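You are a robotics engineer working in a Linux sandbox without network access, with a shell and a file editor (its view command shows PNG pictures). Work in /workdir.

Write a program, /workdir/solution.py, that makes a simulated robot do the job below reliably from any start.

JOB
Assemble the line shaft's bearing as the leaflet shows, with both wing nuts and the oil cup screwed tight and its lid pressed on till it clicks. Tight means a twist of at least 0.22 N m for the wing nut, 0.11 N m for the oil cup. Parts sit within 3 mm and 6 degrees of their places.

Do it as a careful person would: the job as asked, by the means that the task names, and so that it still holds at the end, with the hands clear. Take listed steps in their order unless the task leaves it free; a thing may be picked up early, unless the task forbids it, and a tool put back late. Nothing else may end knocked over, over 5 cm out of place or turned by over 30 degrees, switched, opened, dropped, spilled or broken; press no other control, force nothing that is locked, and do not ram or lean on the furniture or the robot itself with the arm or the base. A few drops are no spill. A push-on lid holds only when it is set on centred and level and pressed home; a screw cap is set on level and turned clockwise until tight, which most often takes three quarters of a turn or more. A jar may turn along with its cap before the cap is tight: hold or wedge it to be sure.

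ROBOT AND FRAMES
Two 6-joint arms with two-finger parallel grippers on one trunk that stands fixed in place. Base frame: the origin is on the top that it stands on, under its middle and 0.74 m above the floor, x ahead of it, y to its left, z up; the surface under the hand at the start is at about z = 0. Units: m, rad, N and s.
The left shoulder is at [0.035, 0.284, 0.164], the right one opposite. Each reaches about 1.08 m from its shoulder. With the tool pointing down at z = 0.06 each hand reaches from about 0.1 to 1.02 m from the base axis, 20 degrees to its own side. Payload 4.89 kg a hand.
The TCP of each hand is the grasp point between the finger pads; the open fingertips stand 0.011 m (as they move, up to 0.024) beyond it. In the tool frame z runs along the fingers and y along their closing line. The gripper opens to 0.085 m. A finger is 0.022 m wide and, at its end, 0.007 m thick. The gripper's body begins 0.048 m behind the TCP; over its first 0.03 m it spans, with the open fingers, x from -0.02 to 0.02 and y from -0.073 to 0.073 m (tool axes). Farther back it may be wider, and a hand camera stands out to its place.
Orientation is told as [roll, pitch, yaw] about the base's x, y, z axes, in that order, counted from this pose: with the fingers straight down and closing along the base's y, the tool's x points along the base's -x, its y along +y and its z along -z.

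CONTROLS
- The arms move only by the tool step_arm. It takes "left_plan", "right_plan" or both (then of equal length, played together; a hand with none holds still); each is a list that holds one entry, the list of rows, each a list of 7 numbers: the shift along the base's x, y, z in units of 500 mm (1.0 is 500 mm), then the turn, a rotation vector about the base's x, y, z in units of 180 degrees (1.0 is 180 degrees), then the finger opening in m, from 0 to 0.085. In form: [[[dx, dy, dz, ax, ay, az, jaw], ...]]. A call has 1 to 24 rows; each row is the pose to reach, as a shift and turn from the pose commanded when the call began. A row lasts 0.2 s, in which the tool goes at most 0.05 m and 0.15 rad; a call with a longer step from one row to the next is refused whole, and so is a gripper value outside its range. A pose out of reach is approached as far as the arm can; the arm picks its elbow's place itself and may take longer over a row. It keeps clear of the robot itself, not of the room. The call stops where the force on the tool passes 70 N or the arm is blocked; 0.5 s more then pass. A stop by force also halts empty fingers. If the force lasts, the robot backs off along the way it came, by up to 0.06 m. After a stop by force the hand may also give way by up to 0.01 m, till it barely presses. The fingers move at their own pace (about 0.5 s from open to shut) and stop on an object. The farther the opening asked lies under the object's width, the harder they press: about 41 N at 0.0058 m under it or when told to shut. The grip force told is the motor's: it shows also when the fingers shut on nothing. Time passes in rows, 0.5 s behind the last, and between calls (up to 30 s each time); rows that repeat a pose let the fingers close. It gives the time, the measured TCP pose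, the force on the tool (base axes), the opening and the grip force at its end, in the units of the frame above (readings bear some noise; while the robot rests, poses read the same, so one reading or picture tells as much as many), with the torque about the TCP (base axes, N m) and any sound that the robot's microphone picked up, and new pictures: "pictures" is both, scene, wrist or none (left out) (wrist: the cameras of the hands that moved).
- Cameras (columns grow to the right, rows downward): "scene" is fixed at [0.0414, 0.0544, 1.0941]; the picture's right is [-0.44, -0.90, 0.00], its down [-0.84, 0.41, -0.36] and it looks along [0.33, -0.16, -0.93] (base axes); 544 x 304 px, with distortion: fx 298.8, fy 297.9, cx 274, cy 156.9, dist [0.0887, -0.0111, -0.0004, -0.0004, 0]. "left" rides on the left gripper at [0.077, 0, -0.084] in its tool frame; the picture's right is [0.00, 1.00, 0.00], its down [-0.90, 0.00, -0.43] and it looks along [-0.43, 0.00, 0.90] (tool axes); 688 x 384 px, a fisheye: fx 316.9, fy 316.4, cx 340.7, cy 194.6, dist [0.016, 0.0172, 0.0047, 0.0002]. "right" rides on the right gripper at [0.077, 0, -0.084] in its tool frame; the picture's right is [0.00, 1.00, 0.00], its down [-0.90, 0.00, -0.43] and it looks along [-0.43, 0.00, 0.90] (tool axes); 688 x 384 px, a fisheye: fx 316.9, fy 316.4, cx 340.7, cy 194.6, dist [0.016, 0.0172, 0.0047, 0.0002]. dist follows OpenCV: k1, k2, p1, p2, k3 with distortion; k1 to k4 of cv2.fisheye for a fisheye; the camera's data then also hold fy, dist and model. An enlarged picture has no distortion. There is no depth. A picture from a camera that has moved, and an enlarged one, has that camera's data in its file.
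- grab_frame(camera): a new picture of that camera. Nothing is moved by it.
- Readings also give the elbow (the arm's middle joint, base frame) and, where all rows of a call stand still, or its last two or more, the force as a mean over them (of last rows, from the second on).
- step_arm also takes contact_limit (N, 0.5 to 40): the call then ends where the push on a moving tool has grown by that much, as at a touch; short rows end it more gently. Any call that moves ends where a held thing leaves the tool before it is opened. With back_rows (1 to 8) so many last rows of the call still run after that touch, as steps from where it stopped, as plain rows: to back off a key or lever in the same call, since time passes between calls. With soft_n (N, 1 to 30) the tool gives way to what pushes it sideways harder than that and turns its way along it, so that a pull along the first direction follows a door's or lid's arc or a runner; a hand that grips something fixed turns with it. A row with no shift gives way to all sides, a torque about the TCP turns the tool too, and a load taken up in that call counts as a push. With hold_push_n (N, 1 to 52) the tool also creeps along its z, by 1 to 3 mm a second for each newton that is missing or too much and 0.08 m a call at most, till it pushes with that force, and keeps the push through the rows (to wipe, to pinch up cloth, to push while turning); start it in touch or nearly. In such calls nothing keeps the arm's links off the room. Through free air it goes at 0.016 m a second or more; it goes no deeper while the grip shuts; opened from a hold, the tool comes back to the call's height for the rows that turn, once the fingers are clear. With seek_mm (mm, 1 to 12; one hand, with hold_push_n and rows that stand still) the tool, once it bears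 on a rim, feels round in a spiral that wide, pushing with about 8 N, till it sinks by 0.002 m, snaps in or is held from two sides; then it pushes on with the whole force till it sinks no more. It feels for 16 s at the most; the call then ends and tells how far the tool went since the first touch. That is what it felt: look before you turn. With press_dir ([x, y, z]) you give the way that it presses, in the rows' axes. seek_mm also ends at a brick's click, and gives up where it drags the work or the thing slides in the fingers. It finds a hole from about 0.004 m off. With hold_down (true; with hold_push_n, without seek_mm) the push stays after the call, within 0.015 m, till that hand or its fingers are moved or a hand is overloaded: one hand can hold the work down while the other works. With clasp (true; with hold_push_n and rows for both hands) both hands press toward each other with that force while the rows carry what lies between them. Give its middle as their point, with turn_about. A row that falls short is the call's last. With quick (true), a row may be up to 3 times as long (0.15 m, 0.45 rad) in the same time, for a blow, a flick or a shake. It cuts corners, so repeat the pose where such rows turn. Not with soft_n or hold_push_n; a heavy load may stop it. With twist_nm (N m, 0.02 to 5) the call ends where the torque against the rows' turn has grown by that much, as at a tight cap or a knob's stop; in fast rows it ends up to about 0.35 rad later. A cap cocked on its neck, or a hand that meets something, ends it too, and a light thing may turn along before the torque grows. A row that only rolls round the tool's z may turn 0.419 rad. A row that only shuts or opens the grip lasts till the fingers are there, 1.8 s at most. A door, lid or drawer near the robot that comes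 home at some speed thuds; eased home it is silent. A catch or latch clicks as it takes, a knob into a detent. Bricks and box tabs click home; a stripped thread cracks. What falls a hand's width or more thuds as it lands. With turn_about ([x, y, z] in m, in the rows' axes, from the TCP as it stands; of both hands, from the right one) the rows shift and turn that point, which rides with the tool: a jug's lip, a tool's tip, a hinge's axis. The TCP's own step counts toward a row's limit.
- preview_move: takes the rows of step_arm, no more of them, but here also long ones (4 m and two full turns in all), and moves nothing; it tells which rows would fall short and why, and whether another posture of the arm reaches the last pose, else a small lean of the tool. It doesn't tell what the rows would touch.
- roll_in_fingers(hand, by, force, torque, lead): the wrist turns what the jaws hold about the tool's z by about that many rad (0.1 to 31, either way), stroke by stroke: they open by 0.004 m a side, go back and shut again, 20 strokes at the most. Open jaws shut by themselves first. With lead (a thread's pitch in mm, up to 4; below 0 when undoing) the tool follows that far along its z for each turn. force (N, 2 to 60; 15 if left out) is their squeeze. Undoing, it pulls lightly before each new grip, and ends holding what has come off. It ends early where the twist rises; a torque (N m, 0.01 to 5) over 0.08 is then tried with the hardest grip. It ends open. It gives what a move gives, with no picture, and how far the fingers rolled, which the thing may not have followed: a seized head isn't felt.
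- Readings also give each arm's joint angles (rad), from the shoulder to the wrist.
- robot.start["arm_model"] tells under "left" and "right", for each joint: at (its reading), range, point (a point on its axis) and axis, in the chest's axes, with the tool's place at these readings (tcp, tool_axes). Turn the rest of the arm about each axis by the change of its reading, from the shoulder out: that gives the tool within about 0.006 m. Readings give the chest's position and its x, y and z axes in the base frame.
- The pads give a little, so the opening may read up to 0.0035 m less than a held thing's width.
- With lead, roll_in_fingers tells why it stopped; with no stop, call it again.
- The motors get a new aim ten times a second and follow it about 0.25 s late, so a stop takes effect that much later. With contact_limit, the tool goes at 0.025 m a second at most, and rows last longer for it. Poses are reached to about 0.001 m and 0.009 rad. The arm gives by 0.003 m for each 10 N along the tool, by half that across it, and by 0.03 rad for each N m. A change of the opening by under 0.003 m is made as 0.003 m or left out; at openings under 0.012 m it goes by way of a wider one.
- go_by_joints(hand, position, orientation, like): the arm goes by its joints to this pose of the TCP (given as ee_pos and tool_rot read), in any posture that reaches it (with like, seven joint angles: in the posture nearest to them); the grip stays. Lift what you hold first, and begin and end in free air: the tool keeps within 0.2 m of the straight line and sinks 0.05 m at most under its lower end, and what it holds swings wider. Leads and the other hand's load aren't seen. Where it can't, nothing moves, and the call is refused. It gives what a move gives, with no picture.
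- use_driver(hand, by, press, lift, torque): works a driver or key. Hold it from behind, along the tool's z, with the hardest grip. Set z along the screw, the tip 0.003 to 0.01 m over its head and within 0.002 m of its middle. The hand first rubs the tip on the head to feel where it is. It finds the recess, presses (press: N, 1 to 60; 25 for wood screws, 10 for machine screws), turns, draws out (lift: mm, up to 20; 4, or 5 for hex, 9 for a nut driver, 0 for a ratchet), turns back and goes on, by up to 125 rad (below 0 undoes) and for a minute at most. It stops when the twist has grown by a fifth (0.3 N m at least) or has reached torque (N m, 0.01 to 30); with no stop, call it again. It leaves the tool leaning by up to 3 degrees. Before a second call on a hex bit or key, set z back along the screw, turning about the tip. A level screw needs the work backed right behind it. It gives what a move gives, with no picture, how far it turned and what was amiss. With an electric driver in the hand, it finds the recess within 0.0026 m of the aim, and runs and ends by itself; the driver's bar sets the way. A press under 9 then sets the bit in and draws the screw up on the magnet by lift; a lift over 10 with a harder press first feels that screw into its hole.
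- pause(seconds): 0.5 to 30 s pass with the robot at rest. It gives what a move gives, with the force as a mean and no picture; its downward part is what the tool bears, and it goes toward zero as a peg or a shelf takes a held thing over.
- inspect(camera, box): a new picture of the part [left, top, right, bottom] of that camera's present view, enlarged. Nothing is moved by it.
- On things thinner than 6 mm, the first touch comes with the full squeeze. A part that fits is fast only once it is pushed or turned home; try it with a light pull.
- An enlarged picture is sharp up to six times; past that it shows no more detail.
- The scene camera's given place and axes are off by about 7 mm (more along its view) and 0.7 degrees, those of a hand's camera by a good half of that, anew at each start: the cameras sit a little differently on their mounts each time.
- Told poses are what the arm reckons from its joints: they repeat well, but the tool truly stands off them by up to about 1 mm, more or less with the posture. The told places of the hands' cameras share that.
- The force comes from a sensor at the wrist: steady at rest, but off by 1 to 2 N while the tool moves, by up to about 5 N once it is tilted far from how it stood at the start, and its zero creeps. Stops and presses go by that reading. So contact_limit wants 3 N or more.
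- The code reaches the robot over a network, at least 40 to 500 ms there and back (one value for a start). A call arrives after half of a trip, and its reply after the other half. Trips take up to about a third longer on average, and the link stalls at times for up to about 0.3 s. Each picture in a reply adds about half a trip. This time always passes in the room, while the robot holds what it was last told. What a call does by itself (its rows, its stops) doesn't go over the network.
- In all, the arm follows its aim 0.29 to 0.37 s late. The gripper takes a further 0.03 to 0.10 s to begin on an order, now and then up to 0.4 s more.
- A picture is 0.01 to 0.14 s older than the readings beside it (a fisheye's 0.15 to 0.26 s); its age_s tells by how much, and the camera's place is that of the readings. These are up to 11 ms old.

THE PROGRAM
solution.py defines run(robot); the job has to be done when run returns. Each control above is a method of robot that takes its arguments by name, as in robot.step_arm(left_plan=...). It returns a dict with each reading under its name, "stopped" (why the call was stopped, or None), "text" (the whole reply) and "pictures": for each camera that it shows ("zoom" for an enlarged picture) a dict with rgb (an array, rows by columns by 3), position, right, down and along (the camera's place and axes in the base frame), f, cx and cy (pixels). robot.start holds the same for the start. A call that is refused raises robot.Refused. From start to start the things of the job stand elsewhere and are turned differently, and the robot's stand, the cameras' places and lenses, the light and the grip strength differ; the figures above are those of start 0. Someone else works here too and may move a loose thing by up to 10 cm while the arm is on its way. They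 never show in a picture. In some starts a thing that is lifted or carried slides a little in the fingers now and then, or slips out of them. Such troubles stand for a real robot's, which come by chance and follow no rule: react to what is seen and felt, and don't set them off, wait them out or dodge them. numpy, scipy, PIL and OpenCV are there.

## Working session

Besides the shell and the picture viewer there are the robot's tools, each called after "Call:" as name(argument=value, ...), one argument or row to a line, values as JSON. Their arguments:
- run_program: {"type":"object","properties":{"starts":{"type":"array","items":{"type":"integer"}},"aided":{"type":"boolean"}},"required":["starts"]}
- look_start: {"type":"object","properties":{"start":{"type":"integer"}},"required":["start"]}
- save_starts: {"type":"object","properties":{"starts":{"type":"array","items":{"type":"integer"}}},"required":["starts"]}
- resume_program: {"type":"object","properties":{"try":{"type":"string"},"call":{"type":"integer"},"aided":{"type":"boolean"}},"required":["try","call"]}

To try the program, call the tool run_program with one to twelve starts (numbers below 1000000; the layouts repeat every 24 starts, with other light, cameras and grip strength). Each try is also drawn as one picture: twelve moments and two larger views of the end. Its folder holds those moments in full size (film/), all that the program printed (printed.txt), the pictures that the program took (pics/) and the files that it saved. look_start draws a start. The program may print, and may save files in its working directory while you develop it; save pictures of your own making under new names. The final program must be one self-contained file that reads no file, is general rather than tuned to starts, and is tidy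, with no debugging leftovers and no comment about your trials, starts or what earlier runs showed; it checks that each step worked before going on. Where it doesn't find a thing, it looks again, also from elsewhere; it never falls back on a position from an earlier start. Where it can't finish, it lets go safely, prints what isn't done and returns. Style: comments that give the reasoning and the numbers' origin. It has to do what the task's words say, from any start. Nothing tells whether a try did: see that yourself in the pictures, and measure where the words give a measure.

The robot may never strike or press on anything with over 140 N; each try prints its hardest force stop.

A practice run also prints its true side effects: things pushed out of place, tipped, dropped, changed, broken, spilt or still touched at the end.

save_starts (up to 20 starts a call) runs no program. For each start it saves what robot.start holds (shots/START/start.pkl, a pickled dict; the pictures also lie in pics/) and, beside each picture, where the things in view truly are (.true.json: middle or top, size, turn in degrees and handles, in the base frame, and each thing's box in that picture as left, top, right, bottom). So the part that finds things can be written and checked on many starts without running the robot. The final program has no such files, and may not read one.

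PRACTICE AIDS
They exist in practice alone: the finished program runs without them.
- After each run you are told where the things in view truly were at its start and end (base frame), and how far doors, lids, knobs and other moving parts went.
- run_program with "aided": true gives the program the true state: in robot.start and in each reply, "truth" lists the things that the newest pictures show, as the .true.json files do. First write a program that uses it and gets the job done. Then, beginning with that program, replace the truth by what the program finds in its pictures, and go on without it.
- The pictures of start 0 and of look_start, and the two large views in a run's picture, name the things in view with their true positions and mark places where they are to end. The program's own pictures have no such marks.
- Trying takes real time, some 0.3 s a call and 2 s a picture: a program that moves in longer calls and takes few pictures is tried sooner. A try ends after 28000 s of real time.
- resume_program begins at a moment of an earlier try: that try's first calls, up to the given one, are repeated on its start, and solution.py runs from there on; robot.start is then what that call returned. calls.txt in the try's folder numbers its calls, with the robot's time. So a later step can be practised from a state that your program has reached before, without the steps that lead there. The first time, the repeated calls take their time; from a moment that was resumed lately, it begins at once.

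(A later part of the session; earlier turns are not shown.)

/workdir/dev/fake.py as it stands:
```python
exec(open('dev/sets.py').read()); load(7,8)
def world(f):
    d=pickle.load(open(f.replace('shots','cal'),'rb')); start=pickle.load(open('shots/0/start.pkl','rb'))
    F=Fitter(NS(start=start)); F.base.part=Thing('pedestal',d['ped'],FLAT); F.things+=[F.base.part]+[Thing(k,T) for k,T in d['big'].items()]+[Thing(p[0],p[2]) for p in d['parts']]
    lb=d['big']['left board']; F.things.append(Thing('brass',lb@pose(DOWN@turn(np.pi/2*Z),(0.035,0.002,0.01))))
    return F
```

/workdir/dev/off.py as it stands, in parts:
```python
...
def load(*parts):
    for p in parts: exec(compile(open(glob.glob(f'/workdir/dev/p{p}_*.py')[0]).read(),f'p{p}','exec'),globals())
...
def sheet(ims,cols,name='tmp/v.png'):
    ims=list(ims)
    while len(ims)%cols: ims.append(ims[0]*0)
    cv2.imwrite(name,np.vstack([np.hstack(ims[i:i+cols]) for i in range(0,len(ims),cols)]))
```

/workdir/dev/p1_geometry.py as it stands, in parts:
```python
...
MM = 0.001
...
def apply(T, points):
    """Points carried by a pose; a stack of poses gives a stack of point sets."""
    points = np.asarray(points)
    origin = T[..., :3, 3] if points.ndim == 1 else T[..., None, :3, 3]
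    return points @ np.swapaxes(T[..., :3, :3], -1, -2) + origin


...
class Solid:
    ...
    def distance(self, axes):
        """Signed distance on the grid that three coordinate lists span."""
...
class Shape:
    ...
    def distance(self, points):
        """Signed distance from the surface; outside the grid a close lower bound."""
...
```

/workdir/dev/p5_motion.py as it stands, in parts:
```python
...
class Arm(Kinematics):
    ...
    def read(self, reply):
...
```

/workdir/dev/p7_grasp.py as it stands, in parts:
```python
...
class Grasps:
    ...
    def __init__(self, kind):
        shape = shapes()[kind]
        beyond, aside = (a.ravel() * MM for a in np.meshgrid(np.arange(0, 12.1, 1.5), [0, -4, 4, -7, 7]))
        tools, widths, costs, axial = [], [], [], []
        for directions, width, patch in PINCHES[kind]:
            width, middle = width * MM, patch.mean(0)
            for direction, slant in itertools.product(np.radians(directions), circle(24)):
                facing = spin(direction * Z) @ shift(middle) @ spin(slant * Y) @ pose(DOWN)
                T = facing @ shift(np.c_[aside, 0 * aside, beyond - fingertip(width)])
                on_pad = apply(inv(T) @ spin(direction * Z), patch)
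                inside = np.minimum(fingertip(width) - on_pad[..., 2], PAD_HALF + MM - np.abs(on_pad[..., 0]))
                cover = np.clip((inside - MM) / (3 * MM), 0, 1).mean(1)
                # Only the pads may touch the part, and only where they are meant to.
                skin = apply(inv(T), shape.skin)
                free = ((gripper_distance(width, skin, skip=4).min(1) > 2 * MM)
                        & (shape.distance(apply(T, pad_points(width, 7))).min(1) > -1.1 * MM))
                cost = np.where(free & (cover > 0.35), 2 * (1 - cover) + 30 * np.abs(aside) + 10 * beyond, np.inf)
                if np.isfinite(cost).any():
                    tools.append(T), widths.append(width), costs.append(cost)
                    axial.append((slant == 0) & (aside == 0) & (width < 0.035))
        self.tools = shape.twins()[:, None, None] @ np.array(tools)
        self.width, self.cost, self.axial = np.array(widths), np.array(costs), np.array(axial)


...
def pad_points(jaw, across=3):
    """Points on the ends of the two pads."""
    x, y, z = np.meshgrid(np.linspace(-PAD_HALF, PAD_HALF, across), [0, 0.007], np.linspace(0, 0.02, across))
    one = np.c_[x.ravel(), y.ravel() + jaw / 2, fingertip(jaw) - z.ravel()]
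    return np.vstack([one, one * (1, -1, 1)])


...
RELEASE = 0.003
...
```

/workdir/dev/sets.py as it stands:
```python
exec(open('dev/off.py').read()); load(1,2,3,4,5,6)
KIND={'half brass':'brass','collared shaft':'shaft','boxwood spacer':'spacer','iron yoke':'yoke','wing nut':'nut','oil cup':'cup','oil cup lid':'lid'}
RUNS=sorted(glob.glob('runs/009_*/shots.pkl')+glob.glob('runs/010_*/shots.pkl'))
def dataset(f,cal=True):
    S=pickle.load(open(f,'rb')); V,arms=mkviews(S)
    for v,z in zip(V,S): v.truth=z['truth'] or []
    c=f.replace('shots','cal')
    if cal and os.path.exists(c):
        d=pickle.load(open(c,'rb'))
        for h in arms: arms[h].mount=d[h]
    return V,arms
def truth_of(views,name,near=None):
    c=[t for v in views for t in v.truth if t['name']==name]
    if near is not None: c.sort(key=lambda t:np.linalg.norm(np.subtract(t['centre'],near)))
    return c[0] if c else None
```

```bash
cd /workdir && python - <<'E'
s=open('/workdir/dev/p7_grasp.py').read()
s=s.replace('''                        & (shape.distance(apply(T, pad_points(width, 7))).min(1) > -1.1 * MM))
''','''                        & (shape.distance(apply(T, pad_points(width, 7))).min(1) > -1.1 * MM)
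                        & (shape.distance(apply(T, pad_points(width + 2 * RELEASE, 7))).min(1) > 1.5 * MM))
''')
open('/workdir/dev/p7_grasp.py','w').write(s)
E
python tmp/a.py 12 | grep -v "half brass\|shaft\|spacer" > tmp/o0; python - <<'E'
exec(open('/workdir/dev/sets.py').read())
ims=[]
for f in RUNS:
    V,arms=dataset(f); d=pickle.load(open(f.replace('shots','cal'),'rb'))
    for p in d['parts']:
        if p[0] in('nut','cup'): ims.append(cv2.putText(np.uint8(255*(cv2.resize(V[p[1][1]].rgb,(260,260),interpolation=cv2.INTER_AREA)[:,:,::-1]/255.)**0.7),f"{f[14:-10]} t{p[5]['tilt']}",(5,20),0,0.6,(255,255,255),2))
sheet(ims,6)
E
cat tmp/o0
```

```text
brass (2, 48, 45, 4, 4) 1377 0 2.4
yoke (2, 184, 45, 4, 4) 2797 72 5.8
nut (2, 48, 45, 4, 4) 1788 8 6.4
cup (6, 96, 45, 4, 4) 3696 36 8.0
lid (24, 9, 45, 4, 4) 51 3 8.6
runs/009_start108/shots.pkl
  yoke              [ 0.225 -0.124  0.028] t6 right w28 sp6 cost0.4 tilt6 place [0.4, 1.3] tilt0 (2.0s)
  first wing nut    [ 0.328 -0.142  0.018] t112 right w44 sp3 cost1.4 tilt7 -> w19 at [ 0.28 -0.21  0.13] spread105 place [0.4, 1.0] tilt0 (1.7s)
  second wing nut   [ 0.264 -0.243  0.017] t112 right w44 sp3 cost1.6 tilt8 -> w19 at [ 0.29 -0.21  0.13] spread120 place [0.4, 0.9] tilt0 (1.1s)
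  oil cup           [ 0.468 -0.239  0.015] t58 NO WAY TO GRASP THE CUP (2.7s)
  lid               [ 0.216 -0.213  0.014] t10 right w14 sp6 cost1.2 tilt5 place [0.3, 0.3, 0.4] tilt15 (1.9s)
runs/009_start109/shots.pkl
  yoke              [ 0.235 -0.259  0.029] t0 right w28 sp6 cost1.2 tilt0 place [0.4, 1.2] tilt0 (1.4s)
  first wing nut    [ 0.36  -0.092  0.01 ] t94 NO WAY TO GRASP THE NUT (0.2s)
  second wing nut   [ 0.3   -0.338  0.012] t135 right w44 sp3 cost1.6 tilt15 -> w19 at [ 0.28 -0.21  0.13] spread150 place [0.2, 1.1] tilt0 (0.9s)
  oil cup           [ 0.46  -0.283  0.015] t90 right w30 sp6 cost0.2 tilt15 -> w30 at [0.43 0.19 0.12] spread105 place [0.1, 0.3, 0.4] tilt0 (2.7s)
  lid               [ 0.287 -0.152  0.022] t0 right w14 sp6 cost0.6 tilt0 place [0.3, 0.4, 0.4] tilt0 (2.3s)
runs/010_start101/shots.pkl
  yoke              [ 0.222 -0.378  0.029] t0 right w28 sp6 cost1.0 tilt15 place [0.5] tilt15 (1.2s)
  first wing nut    [ 0.291 -0.491  0.008] t112 right w44 sp3 cost2.6 tilt7 -> w19 at [0.27 0.19 0.13] spread105 place [0.7, 0.7] tilt0 (0.7s)
  second wing nut   [ 0.364 -0.451  0.017] t113 right w44 sp3 cost1.8 tilt8 -> w19 at [0.27 0.19 0.13] spread105 place [0.6, 0.7] tilt0 (1.2s)
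  oil cup           [ 0.248 -0.234  0.015] t58 right w30 sp6 cost0.6 tilt32 -> w30 at [ 0.29 -0.21  0.13] spread90 place [0.1, 0.3, 0.4] tilt0 (2.6s)
  lid               [ 0.379 -0.262  0.022] t0 right w14 sp6 cost0.6 tilt0 place [0.4, 0.4, 0.4] tilt0 (2.2s)
runs/010_start103/shots.pkl
  yoke              [ 0.236 -0.139  0.027] t6 right w28 sp6 cost0.4 tilt6 place [0.3, 1.4] tilt0 (1.5s)
  first wing nut    [ 0.407 -0.329  0.009] t92 NO WAY TO GRASP THE NUT (0.2s)
  second wing nut   [ 0.391 -0.158  0.018] t95 NO WAY TO GRASP THE NUT (0.2s)
  oil cup           [ 0.396 -0.086  0.017] t101 right w30 sp6 cost0.2 tilt4 -> w30 at [0.43 0.19 0.12] spread105 place [0.2, 0.2, 0.5] tilt0 (3.4s)
  lid               [ 0.368 -0.248  0.021] t1 right w14 sp6 cost0.6 tilt1 place [0.3, 0.4, 0.4] tilt0 (1.8s)
runs/010_start106/shots.pkl
  yoke              [ 0.222 -0.363  0.028] t0 right w28 sp6 cost0.9 tilt15 place [0.4] tilt15 (1.4s)
  first wing nut    [ 0.279 -0.212  0.016] t112 right w44 sp3 cost2.2 tilt8 -> w19 at [ 0.28 -0.21  0.13] spread120 place [0.5, 0.9] tilt0 (0.6s)
  second wing nut   [ 0.361 -0.151  0.013] t154 right w44 sp3 cost1.0 tilt4 -> w19 at [ 0.28 -0.21  0.13] spread150 place [0.8, 0.9] tilt0 (1.8s)
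  oil cup           [ 0.337 -0.403  0.014] t58 right w30 sp3 cost1.6 tilt58 place [0.2, 0.2, 0.5] tilt0 (1.8s)
  lid               [ 0.354 -0.261  0.023] t8 right w14 sp6 cost0.7 tilt8 place [0.3, 0.4, 0.4] tilt0 (2.3s)
runs/010_start107/shots.pkl
  yoke              [ 0.316 -0.427  0.028] t0 right w28 sp6 cost0.4 tilt0 place [0.4, 1.3] tilt0 (1.8s)
  first wing nut    [ 0.416 -0.25   0.007] t112 NO WAY TO GRASP THE NUT (0.3s)
  second wing nut   [ 0.218 -0.317  0.01 ] t129 NO WAY TO GRASP THE NUT (0.3s)
  oil cup           [ 0.366 -0.229  0.014] t58 NO WAY TO GRASP THE CUP (3.5s)
  lid               [ 0.219 -0.377  0.013] t11 right w14 sp6 cost1.9 tilt19 place [0.5, 0.5, 0.5] tilt30 (2.3s)
runs/010_start110/shots.pkl
  yoke              [ 0.293 -0.189  0.028] t0 right w28 sp6 cost0.4 tilt0 place [0.4, 1.3] tilt0 (1.7s)
  first wing nut    [ 0.43  -0.136  0.008] t93 NO WAY TO GRASP THE NUT (0.2s)
  second wing nut   [ 0.214 -0.305  0.008] t101 NO WAY TO GRASP THE NUT (0.2s)
  oil cup           [ 0.421 -0.415  0.014] t90 right w30 sp6 cost0.3 tilt16 -> w30 at [0.27 0.19 0.13] spread105 place [0.1, 0.3, 0.5] tilt0 (2.7s)
  lid               [ 0.342 -0.296  0.022] t0 right w14 sp6 cost0.6 tilt0 place [0.4, 0.4, 0.4] tilt0 (1.9s)
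runs/010_start113/shots.pkl
  yoke              [ 0.219 -0.323  0.026] t6 right w28 sp6 cost1.6 tilt24 place [0.4, 1.1] tilt30 (1.1s)
  first wing nut    [ 0.356 -0.151  0.017] t113 right w44 sp3 cost1.7 tilt8 -> w19 at [ 0.28 -0.21  0.13] spread105 place [0.5, 0.8] tilt0 (1.4s)
  second wing nut   [ 0.436 -0.14   0.011] t135 right w44 sp3 cost1.4 tilt15 -> w19 at [ 0.29 -0.21  0.13] spread150 place [0.6, 0.8] tilt0 (0.8s)
  oil cup           [ 0.372 -0.321  0.025] t92 right w30 sp6 cost0.2 tilt13 -> w30 at [0.27 0.19 0.13] spread105 place [0.1, 0.3, 0.5] tilt0 (2.5s)
  lid               [ 0.414 -0.246  0.023] t1 right w14 sp6 cost0.6 tilt1 place [0.4, 0.4, 0.4] tilt0 (1.7s)
runs/010_start117/shots.pkl
  yoke              [ 0.219 -0.231  0.027] t6 right w28 sp6 cost0.8 tilt9 place [0.4, 1.3] tilt15 (1.7s)
  first wing nut    [ 0.273 -0.409  0.016] t112 left w44 sp3 cost2.4 tilt7 -> w19 at [ 0.28 -0.19  0.13] spread105 place [0.3] tilt0 (0.6s)
  second wing nut   [ 0.407 -0.423  0.016] t131 right w44 sp6 cost1.8 tilt18 -> w19 at [0.27 0.19 0.14] spread135 place [0.5, 0.9] tilt0 (0.5s)
  oil cup           [ 0.43  -0.242  0.024] t92 right w30 sp6 cost0.2 tilt13 -> w30 at [0.27 0.19 0.13] spread105 place [0.1, 0.3, 0.4] tilt0 (3.3s)
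  lid               [ 0.27  -0.32   0.022] t0 right w14 sp6 cost1.3 tilt15 place [0.3, 0.4, 0.4] tilt15 (1.9s)
runs/010_start118/shots.pkl
  yoke              [ 0.213 -0.331  0.025] t13 right w28 sp6 cost1.2 tilt17 place [0.4, 1.2] tilt30 (1.5s)
  first wing nut    [ 0.346 -0.463  0.008] t112 NO WAY TO GRASP THE NUT (0.2s)
  second wing nut   [ 0.341 -0.397  0.017] t112 right w44 sp3 cost1.7 tilt7 -> w19 at [0.27 0.19 0.13] spread105 place [0.6, 0.8] tilt0 (1.4s)
  oil cup           [ 0.44  -0.463  0.014] t60 right w30 sp3 cost1.7 tilt60 place [0.2, 0.2, 0.6] tilt0 (2.3s)
  lid               [ 0.291 -0.347  0.023] t1 right w14 sp6 cost1.8 tilt1 place [0.4, 0.4, 0.4] tilt0 (2.3s)
runs/010_start97/shots.pkl
  yoke              [ 0.267 -0.222  0.028] t0 right w28 sp6 cost0.4 tilt0 place [0.4, 1.3] tilt0 (1.4s)
  first wing nut    [ 0.389 -0.091  0.009] t93 NO WAY TO GRASP THE NUT (0.2s)
  second wing nut   [ 0.403 -0.338  0.006] t112 right w44 sp6 cost2.2 tilt7 -> w19 at [ 0.28 -0.21  0.13] spread105 place [0.4, 1.0] tilt0 (0.6s)
  oil cup           [ 0.504 -0.3    0.014] t90 right w30 sp6 cost0.3 tilt16 -> w30 at [0.43 0.19 0.12] spread105 place [0.1, 0.2, 0.6] tilt0 (2.8s)
  lid               [ 0.323 -0.337  0.014] t46 right w14 sp6 cost1.4 tilt46 place [0.4, 0.4, 0.4] tilt0 (1.9s)
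runs/010_start99/shots.pkl
  yoke              [ 0.215 -0.112  0.025] t6 right w28 sp6 cost0.4 tilt6 place [0.4, 1.3] tilt0 (1.7s)
  first wing nut    [ 0.358 -0.225  0.017] t112 NO WAY TO GRASP THE NUT (0.5s)
  second wing nut   [ 0.42  -0.093  0.017] t113 right w44 sp3 cost1.3 tilt8 -> w19 at [0.44 0.09 0.13] spread105 place [0.5, 0.8] tilt0 (0.8s)
  oil cup           [ 0.324 -0.309  0.014] t58 right w30 sp3 cost2.5 tilt58 place [0.1, 0.2, 0.5] tilt0 (1.2s)
  lid               [ 0.443 -0.224  0.012] t0 right w14 sp6 cost0.6 tilt0 place [0.3, 0.4, 0.4] tilt0 (1.5s)
```

View /workdir/tmp/v.png

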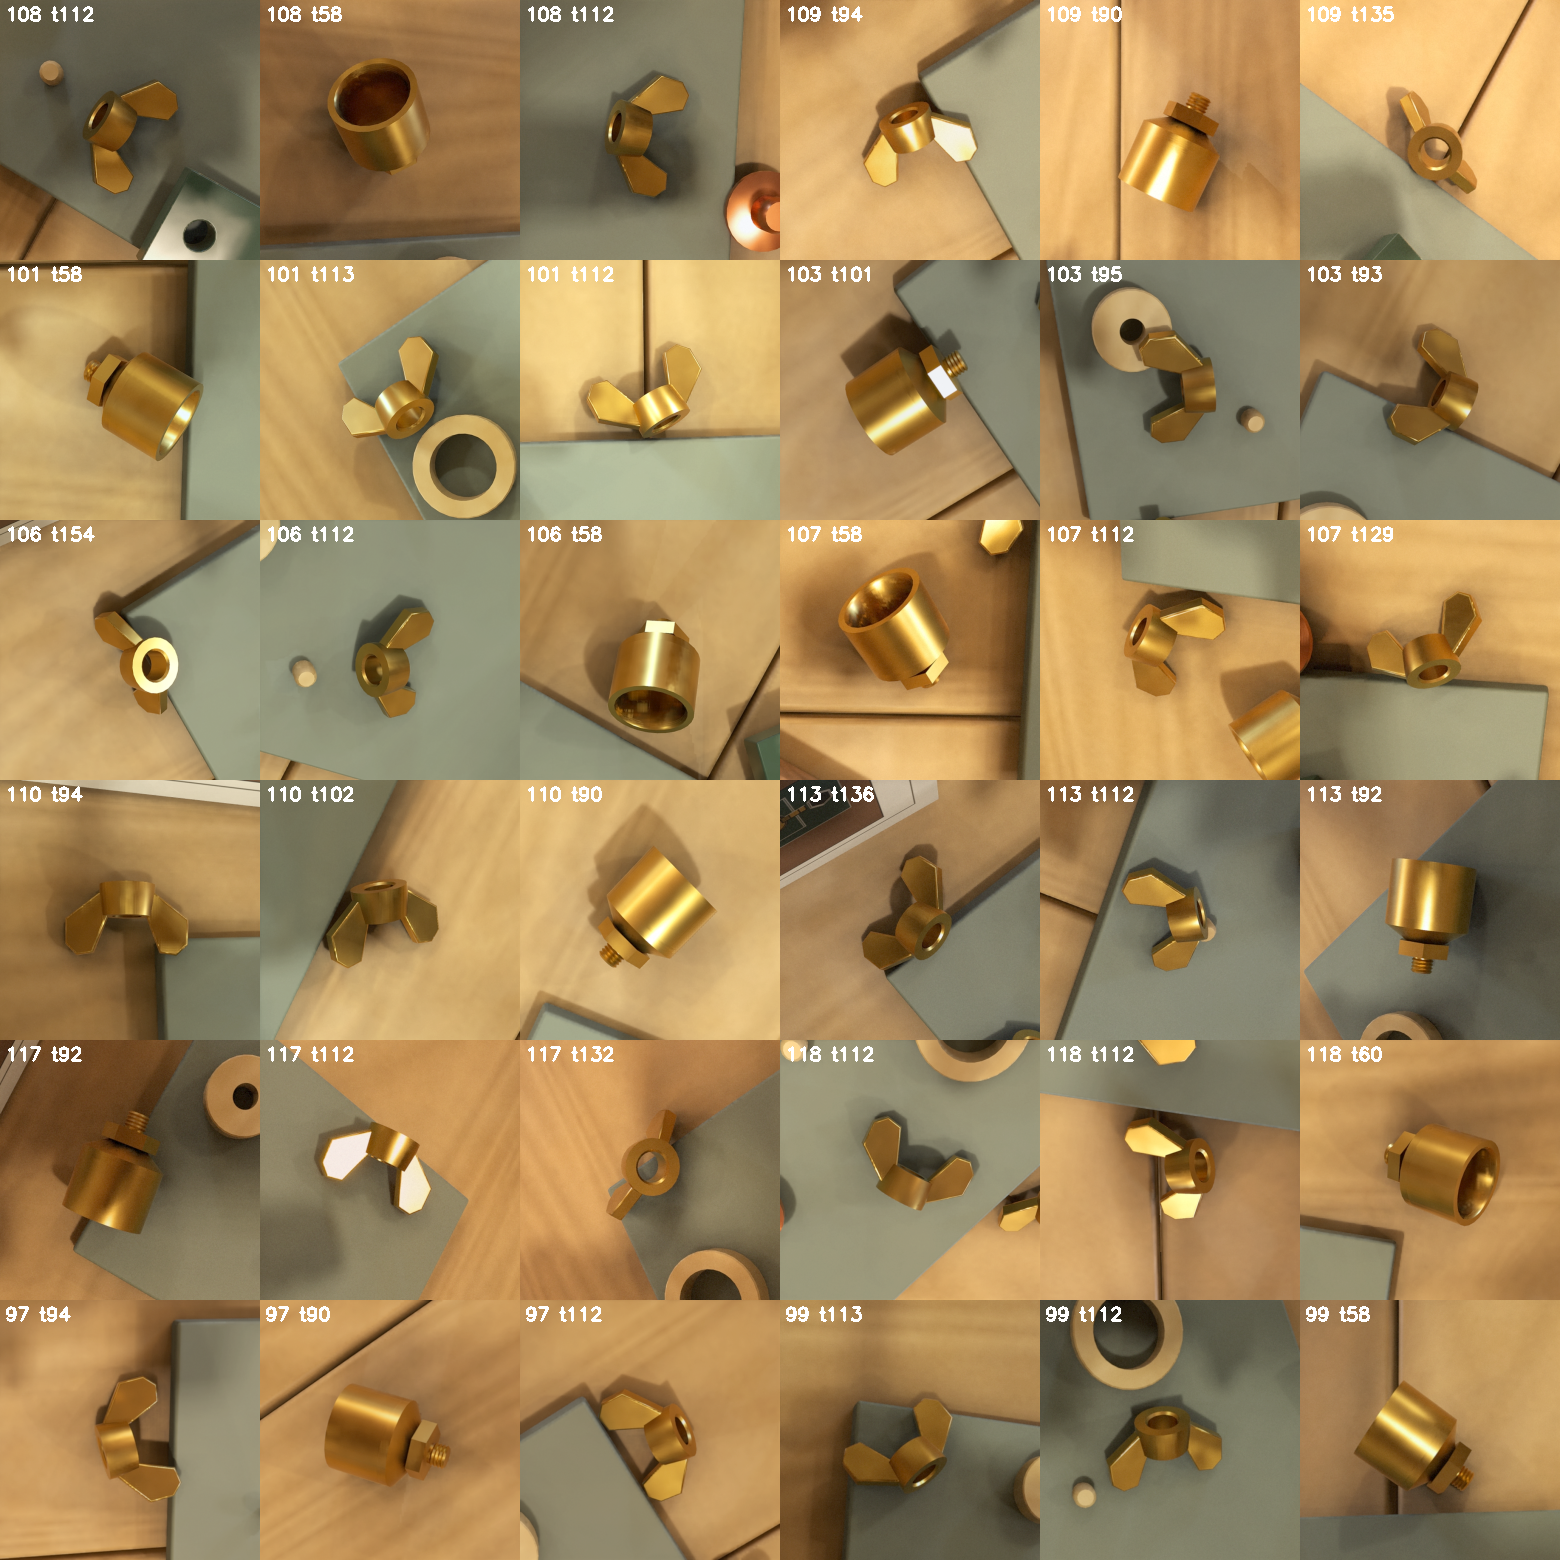

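```bash
cd /workdir; wc -l dev/*.py
```

```text
    42 dev/ba.py
    42 dev/collect.py
    39 dev/dims.py
    48 dev/dims2.py
     6 dev/fake.py
    28 dev/off.py
   299 dev/p1_geometry.py
    53 dev/p2_models.py
   157 dev/p3_arm.py
   182 dev/p4_view.py
   247 dev/p5_motion.py
   215 dev/p6_find.py
   189 dev/p7_grasp.py
   348 dev/p8_job.py
    15 dev/sets.py
    57 dev/x0.py
  1967 total
```

```bash
cd /workdir; cat dev/p1_geometry.py dev/p2_models.py
```

```text
import collections
import contextlib
import functools
import itertools

import cv2
import numpy as np
from scipy import ndimage
from scipy.sparse import csgraph
from scipy.spatial.transform import Rotation

MM = 0.001
X, Y, Z = np.eye(3)


# ------------------------------------------------------------------ geometry

def unit(v):
    v = np.asarray(v, float)
    return v / (np.linalg.norm(v, axis=-1, keepdims=True) + 1e-12)


def turn(vector):
    return Rotation.from_rotvec(vector).as_matrix()


def rotvec(R):
    return Rotation.from_matrix(R).as_rotvec()


def pose(R=np.eye(3), p=(0, 0, 0)):
    """A 4 x 4 pose, or a stack of them."""
    R, p = np.asarray(R), np.asarray(p)
    T = np.zeros(np.broadcast_shapes(R.shape[:-2], p.shape[:-1]) + (4, 4))
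    T[..., :3, :3], T[..., :3, 3], T[..., 3, 3] = R, p, 1
    return T


def shift(v):
    return pose(p=v)


def spin(vector):
    return pose(turn(vector))


def inv(T):
    return np.linalg.inv(T)


def apply(T, points):
    """Points carried by a pose; a stack of poses gives a stack of point sets."""
    points = np.asarray(points)
    origin = T[..., :3, 3] if points.ndim == 1 else T[..., None, :3, 3]
    return points @ np.swapaxes(T[..., :3, :3], -1, -2) + origin


def frame(y, z, p=(0, 0, 0)):
    """The pose with this z axis whose y axis lies nearest to the one given."""
    z = unit(z)
    x = unit(np.cross(y, z))
    return pose(np.stack(np.broadcast_arrays(x, np.cross(z, x), z), -1), p)


def angle(a, b):
    return np.arccos(np.clip(np.sum(unit(a) * unit(b), -1), -1, 1))


def gap(A, B):
    """Distance and angle between two poses."""
    return (np.linalg.norm(A[:3, 3] - B[:3, 3]),
            np.linalg.norm(rotvec(A[:3, :3] @ B[:3, :3].T)))


def between(A, B, steps):
    """Poses on the straight way from A (left out) to B."""
    s = np.arange(1, steps + 1)[:, None] / steps
    R = turn(s * rotvec(B[:3, :3] @ A[:3, :3].T)) @ A[:3, :3]
    return pose(R, A[:3, 3] + s * (B[:3, 3] - A[:3, 3]))


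def heading(a):
    return np.stack([np.cos(a), np.sin(a), np.zeros_like(a)], -1)


def circle(count):
    return np.arange(count) * 2 * np.pi / count


def sphere(count):
    """Directions spread evenly all round (a Fibonacci lattice)."""
    k = np.arange(count)
    z = 1 - (2 * k + 1) / count
    return heading(k * np.pi * (3 - 5 ** 0.5)) * np.sqrt(1 - z * z)[:, None] + z[:, None] * Z


# -------------------------------------------------------------------- shapes

def outline_distance(outline, points):
    """Signed distance of 2-d points from a polygon, below zero inside."""
    nearest = np.full(points.shape[:-1], np.inf)
    inside = np.zeros(points.shape[:-1], bool)
    for a, b in zip(outline, np.roll(outline, -1, 0)):
        e, d = b - a, points - a
        s = np.clip(d @ e / (e @ e), 0, 1)
        nearest = np.minimum(nearest, np.linalg.norm(d - s[..., None] * e, axis=-1))
        if e[1]:
            crosses = (a[1] > points[..., 1]) != (b[1] > points[..., 1])
            inside ^= crosses & (d[..., 0] < d[..., 1] * e[0] / e[1])
    return np.where(inside, -nearest, nearest)


class Solid:
    """An outline (mm) drawn out from low to high or, without them, spun about an axis.

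    Drawn out along z it is given as (x, y), along y as (x, z); spun, as (radius, height).
    """
    FACETS = 40

    def __init__(self, outline, low=None, high=None, axis='z', at=(0, 0, 0)):
        outline = np.array(outline, float) * MM
        if cv2.contourArea(outline.astype(np.float32), oriented=True) < 0:
            outline = outline[::-1]
        self.outline = outline
        self.span = None if low is None else (low * MM, high * MM)
        self.order = [0, 1, 2] if axis == 'z' else [0, 2, 1]
        self.at = np.array(at) * MM

    def edges(self):
        """Each edge as its two ends and the normals of the two faces that meet there."""
        o = self.outline
        along = unit(np.roll(o, -1, 0) - o)
        normal = np.stack([along[:, 1], -along[:, 0]], 1)
        found = []
        for a, b, before, n in zip(o, np.roll(o, -1, 0), np.roll(normal, 1, 0), normal):
            if self.span:
                low, high = self.span
                found += [[(*a, low), (*a, high), (*before, 0), (*n, 0)],
                          [(*a, low), (*b, low), (*n, 0), -Z], [(*a, high), (*b, high), (*n, 0), Z]]
                continue
            half = np.pi / self.FACETS
            for t in circle(self.FACETS):
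                def spun(v, by):
                    return v[0] * np.cos(t + by), v[0] * np.sin(t + by), v[1]
                if a[0] > 0:
                    found.append([spun(a, -half), spun(a, half), spun(before, 0), spun(n, 0)])
                if a[0] + b[0] > 0 and abs(n[0]) > 0.05:
                    found.append([spun(a, 0), spun(b, 0), spun(n, -half), spun(n, half)])
        found = np.array(found)[..., self.order]
        found[:, :2] += self.at
        return found

    def distance(self, axes):
        """Signed distance on the grid that three coordinate lists span."""
        u, v, w = (axes[k] - self.at[k] for k in self.order)
        if self.span:
            flat = outline_distance(self.outline, np.stack(np.meshgrid(u, v, indexing='ij'), -1))
            flat = flat[:, :, None].astype(np.float32)
            end = np.maximum(self.span[0] - w, w - self.span[1]).astype(np.float32)
            d = (np.hypot(np.maximum(flat, 0), np.maximum(end, 0))
                 + np.minimum(np.maximum(flat, end), 0))
        else:
            # The axis is no surface, so the outline's points on it are moved past it.
            outline = np.where((self.outline[:, :1] == 0) & [True, False], -1.0, self.outline)
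            radius, step = np.hypot(u[:, None], v), 0.1 * MM
            radii = np.arange(0, radius.max() + 2 * step, step)
            table = outline_distance(outline, np.stack(np.meshgrid(radii, w, indexing='ij'), -1))
            d = table.astype(np.float32)[np.rint(radius / step).astype(int)]
        return d.transpose(self.order)


class Shape:
    """A rigid thing: points along its edges to match with pictures, and a distance grid
    that tells what is hidden and what would collide.

    It looks the same 'fold' times in a turn about its z axis (0: it is round), and with
    'flips' also upside down. 'only' picks the edge points that are to be matched.
    """
    SIGHTS = sphere(400)

    def __init__(self, solids, holes=(), voxel=0.5 * MM, spacing=MM, fold=2, flips=False, only=None):
        self.fold, self.flips, self.sketches = fold, flips, {}
        edges = np.concatenate([s.edges() for s in solids])
        corners = edges[:, :2].reshape(-1, 3)
        self.low, self.high = corners.min(0), corners.max(0)
        self.middle = (self.low + self.high) / 2
        self.radius = np.linalg.norm(corners - self.middle, axis=1).max()
        self.voxel, self.origin = voxel, self.low - 12 * voxel
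        axes = [np.arange(a, b + 12.5 * voxel, voxel) for a, b in zip(self.origin, self.high)]
        self.grid = solids[0].distance(axes)
        for s in solids[1:]:
            self.grid = np.minimum(self.grid, s.distance(axes))
        for s in holes:
            self.grid = np.maximum(self.grid, -s.distance(axes))
            rims = s.edges()
            rims[:, 2:] *= -1
            rims[:, 2:, 2] *= -1
            edges = np.concatenate([edges, rims])
        self.grid = np.ascontiguousarray(self.grid)

        a, b, n1, n2 = edges.transpose(1, 0, 2)
        length = np.linalg.norm(b - a, axis=1)
        count = np.maximum(1, np.rint(length / spacing)).astype(int)
        k = np.repeat(np.arange(len(edges)), count)
        s = np.concatenate([(np.arange(c) + 0.5) / c for c in count])
        points = a[k] + s[:, None] * (b - a)[k]
        outward = unit(n1 + n2)[k]
        # Edges that lie buried where two solids join are dropped.
        keep = ((self.distance(points + 1.2 * voxel * outward) > 0.3 * voxel)
                & (np.abs(self.distance(points)) < voxel))
        keep &= only(points) if only else True
        k = k[keep]
        self.points, self.outward = points[keep], outward[keep]
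        self.tangent, self.normals = unit(b - a)[k], (n1[k], n2[k])
        self.length = (length / count)[k]
        self.sharp = angle(n1, n2)[k] > np.radians(28)
        cell = np.floor(self.points / (self.radius / 6)).astype(int)
        self.skin = self.points[np.unique(cell, axis=0, return_index=True)[1]]

    def distance(self, points):
        """Signed distance from the surface; outside the grid a close lower bound."""
        index = (points.reshape(-1, 3) - self.origin) / self.voxel
        within = np.clip(index, 0, np.array(self.grid.shape) - 1)
        d = ndimage.map_coordinates(self.grid, within.T, order=1, prefilter=False)
        beyond = np.linalg.norm(index - within, axis=1) * self.voxel
        rim = 12 * self.voxel
        d = np.where(beyond > 0, np.sqrt(d * d + beyond * (beyond + 2 * rim)), d)
        return d.reshape(points.shape[:-1])

    def hides(self, points, eye):
        """Whether the shape stands between each of the points and the eye."""
        ray = unit(eye - points)
        with np.errstate(divide='ignore', invalid='ignore'):
            ends = np.stack([self.low - points, self.high - points]) / ray
        enter = np.maximum(np.nanmax(ends.min(0), 1), 0)
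        leave = np.minimum(np.nanmin(ends.max(0), 1), np.linalg.norm(eye - points, axis=1))
        hidden = leave > enter
        s = enter[hidden, None] + (leave - enter)[hidden, None] * np.linspace(0.15, 1, 24) ** 2
        probes = points[hidden, None] + s[..., None] * ray[hidden, None]
        index = np.rint((probes - self.origin) / self.voxel).astype(int)
        hidden[hidden] = (self.grid[tuple(index.transpose(2, 0, 1))] < -0.4 * self.voxel).any(1)
        return hidden

    def visible(self, eye, every=1):
        """Which edge points show from the eye, and which of these lie on a contour."""
        sight = eye - self.points
        front1, front2 = (np.sum(n * sight, 1) > 0 for n in self.normals)
        contour = front1 != front2
        k = np.flatnonzero(contour | (self.sharp & front1))[::every]
        k = k[~self.hides(self.points[k] + 0.7 * self.voxel * self.outward[k], eye)]
        return k, contour[k]

    def sketch(self, sight, count=48):
        """A few edge points that stand for the look from one of SIGHTS, and the length of
        edge that shows from there."""
        if sight not in self.sketches:
            direction = self.SIGHTS[sight]
            k, contour = self.visible(self.middle + 0.27 * direction, 2)
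            length = self.length[k] * np.linalg.norm(np.cross(self.tangent[k], direction), axis=1)
            run = np.cumsum(np.r_[0, length * np.where(contour, 1.0, 0.6)])
            chosen = np.r_[0, k][np.searchsorted(run, (np.arange(count) + 0.5) / count * run[-1])]
            self.sketches[sight] = chosen, run[-1]
        return self.sketches[sight]

    def twins(self, steps=24):
        """The poses, in its own frame, in which it looks the same."""
        turns = spin(circle(self.fold or steps)[:, None] * Z)
        if self.flips:
            flip = shift(self.middle) @ spin(np.pi * X) @ shift(-self.middle)
            turns = np.concatenate([turns, turns @ flip])
        return turns

    def apart(self, A, B):
        """How far the shape's rim is from pose to pose, whichever way round it is."""
        moved = np.linalg.norm(apply(A, self.middle) - apply(B, self.middle), axis=-1)
        R = np.swapaxes(A[..., None, :3, :3], -1, -2) @ B[..., None, :3, :3] @ self.twins(60)[:, :3, :3]
        cosine = (np.trace(R, axis1=-2, axis2=-1).max(-1) - 1) / 2
        return moved + self.radius * np.arccos(np.clip(cosine, -1, 1))


def box(x, y, z, at=(0, 0, 0)):
    """A block of x by y mm about a middle, between the two heights z."""
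    corners = np.array([(-1, -1), (1, -1), (1, 1), (-1, 1)]) * (x / 2, y / 2)
    return Solid(corners, *z, at=at)


def mirrored(half):
    """A whole outline from its half at x above 0."""
    return list(half) + [(-x, z) for x, z in half[::-1]]


def hexagon(radius, start=0.0):
    return radius * heading(circle(6) + start)[:, :2]


def ring(inner, outer, low, high, at=(0, 0, 0)):
    return Solid([(inner, low), (outer, low), (outer, high), (inner, high)], at=at)




def half_octagon(across):
    """The outline of a half brass: half an octagon, less the 25.6 mm bore."""
    a, b = across / 2, across / 2 * np.tan(np.pi / 8)
    bore = 12.8 * heading(np.linspace(0, -np.pi, 17))[:, :2]
    return [(-a, 0), (-a, -b), (-b, -a), (b, -a), (a, -b), (a, 0)] + bore.tolist()


@functools.cache
def shapes():
    """The kit, in mm, as measured from the hand cameras' pictures. Each part's z axis points
    up when it is mounted, except the shaft's, which runs along it."""
    stud = [(0, 60), (5, 60), (5, 98.6), (4, 100), (0, 100)]
    block = mirrored([(8, 46), (19.3, 57.3), (19.3, 65.2), (76, 65.2), (76, 30)])
    shaft = [(12.5, 29), (17.8, 29), (17.8, 34.8), (12.5, 34.8), (12.5, 54), (11.5, 55), (0, 55)]
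    spacer = [(5.55, 0), (12.4, 0), (13.05, 0.6), (13.05, 11.4), (12.4, 12), (5.55, 12)]
    yoke = mirrored([(8.5, 7), (16, 0), (74.8, 0), (74.8, 11.8), (40, 11.8), (22, 20.7)])
    hub = [(5.3, 0.9), (6.15, 0), (10, 0), (8.85, 11), (5.3, 11)]
    wing = [(8.6, 2), (21.9, 12.1), (21.8, 21), (18, 24.8), (12.2, 23.9), (7, 11)]
    cup = [(0, 0), (3.6, 0), (3.6, 7), (8, 7), (8, 11.7), (14.9, 15.9), (14.9, 38), (12.65, 38),
           (12.65, 18), (0, 18)]
    lid = [(0, 0), (11.5, 0), (12.45, 1), (12.45, 6), (16, 6), (16, 9), (7, 11), (7, 20),
           (5.5, 23), (0, 23)]
    peg = [(0, 9), (4.4, 9), (4.4, 17), (3.2, 18.5), (0, 18.5)]
    board = box(199.5, 219.5, (0, 10))
    cradles = [box(8, width, (9, top), (x, -62 + y, 0)) for x in (-5, 85)
               for width, top, y in ((52, 19, 0), (6, 29.5, -16), (6, 29.5, 16))]
    fine, coarse = dict(voxel=0.35 * MM, spacing=0.7 * MM), dict(voxel=MM, spacing=1.5 * MM)
    return {
        'pedestal': Shape(
            [box(240, 130, (0, 22)), box(208, 55, (22, 35)), Solid(block, -20, 20, 'y')]
            + [Solid(stud, at=(x, 0, 0)) for x in (-60, 60)]
            + [Solid(hexagon(8.7), 31, 38.5, at=(x, 0, 0)) for x in (-91.5, 91.5)], **coarse),
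        'leaflet': Shape([Solid([(-97, 0), (97, 0), (97, 265), (75, 265)], -210, 210, 'y')],
                         voxel=4 * MM, spacing=4 * MM, fold=1,
                         only=lambda p: (p[:, 0] < 0.66 * p[:, 2] - 0.095) & (p[:, 2] < 0.1)),
        'left board': Shape([board, *cradles] + [Solid(peg, at=(-62, y, 0)) for y in (-5, 55)],
                            fold=1, **coarse),
        'right board': Shape([board, ring(4.1, 14.1, 9, 20, (74, 30, 0)), ring(12, 19.1, 9, 20, (74, -50, 0))]
                             + [Solid(peg, at=(30, y, 0)) for y in (-10, 70)], fold=1, **coarse),
        'brass': Shape([Solid(half_octagon(38), -20.9, 20.9, 'y'),
                        Solid(half_octagon(49.7), 20.8, 25.9, 'y'),
                        Solid(half_octagon(49.7), -25.9, -20.8, 'y')]),
        'shaft': Shape([Solid(shaft + [(r, -z) for r, z in shaft[::-1]])], fold=0, flips=True),
        'spacer': Shape([Solid(spacer)], fold=0, flips=True, **fine),
        'yoke': Shape([Solid(yoke, -19.7, 19.7, 'y'), ring(4.1, 14, 15, 38.3)],
                      [ring(0, 5.75, 0, 11.8, (x, 0, 0)) for x in (-60, 60)]),
        'nut': Shape([Solid(hub), Solid(wing, -2.1, 2.1, 'y'),
                      Solid([(-x, z) for x, z in wing], -2.1, 2.1, 'y')], **fine),
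        'cup': Shape([Solid(cup), Solid(hexagon(10), 6, 11)], fold=6, **fine),
        'lid': Shape([Solid(lid)], fold=0, **fine),
    }
```

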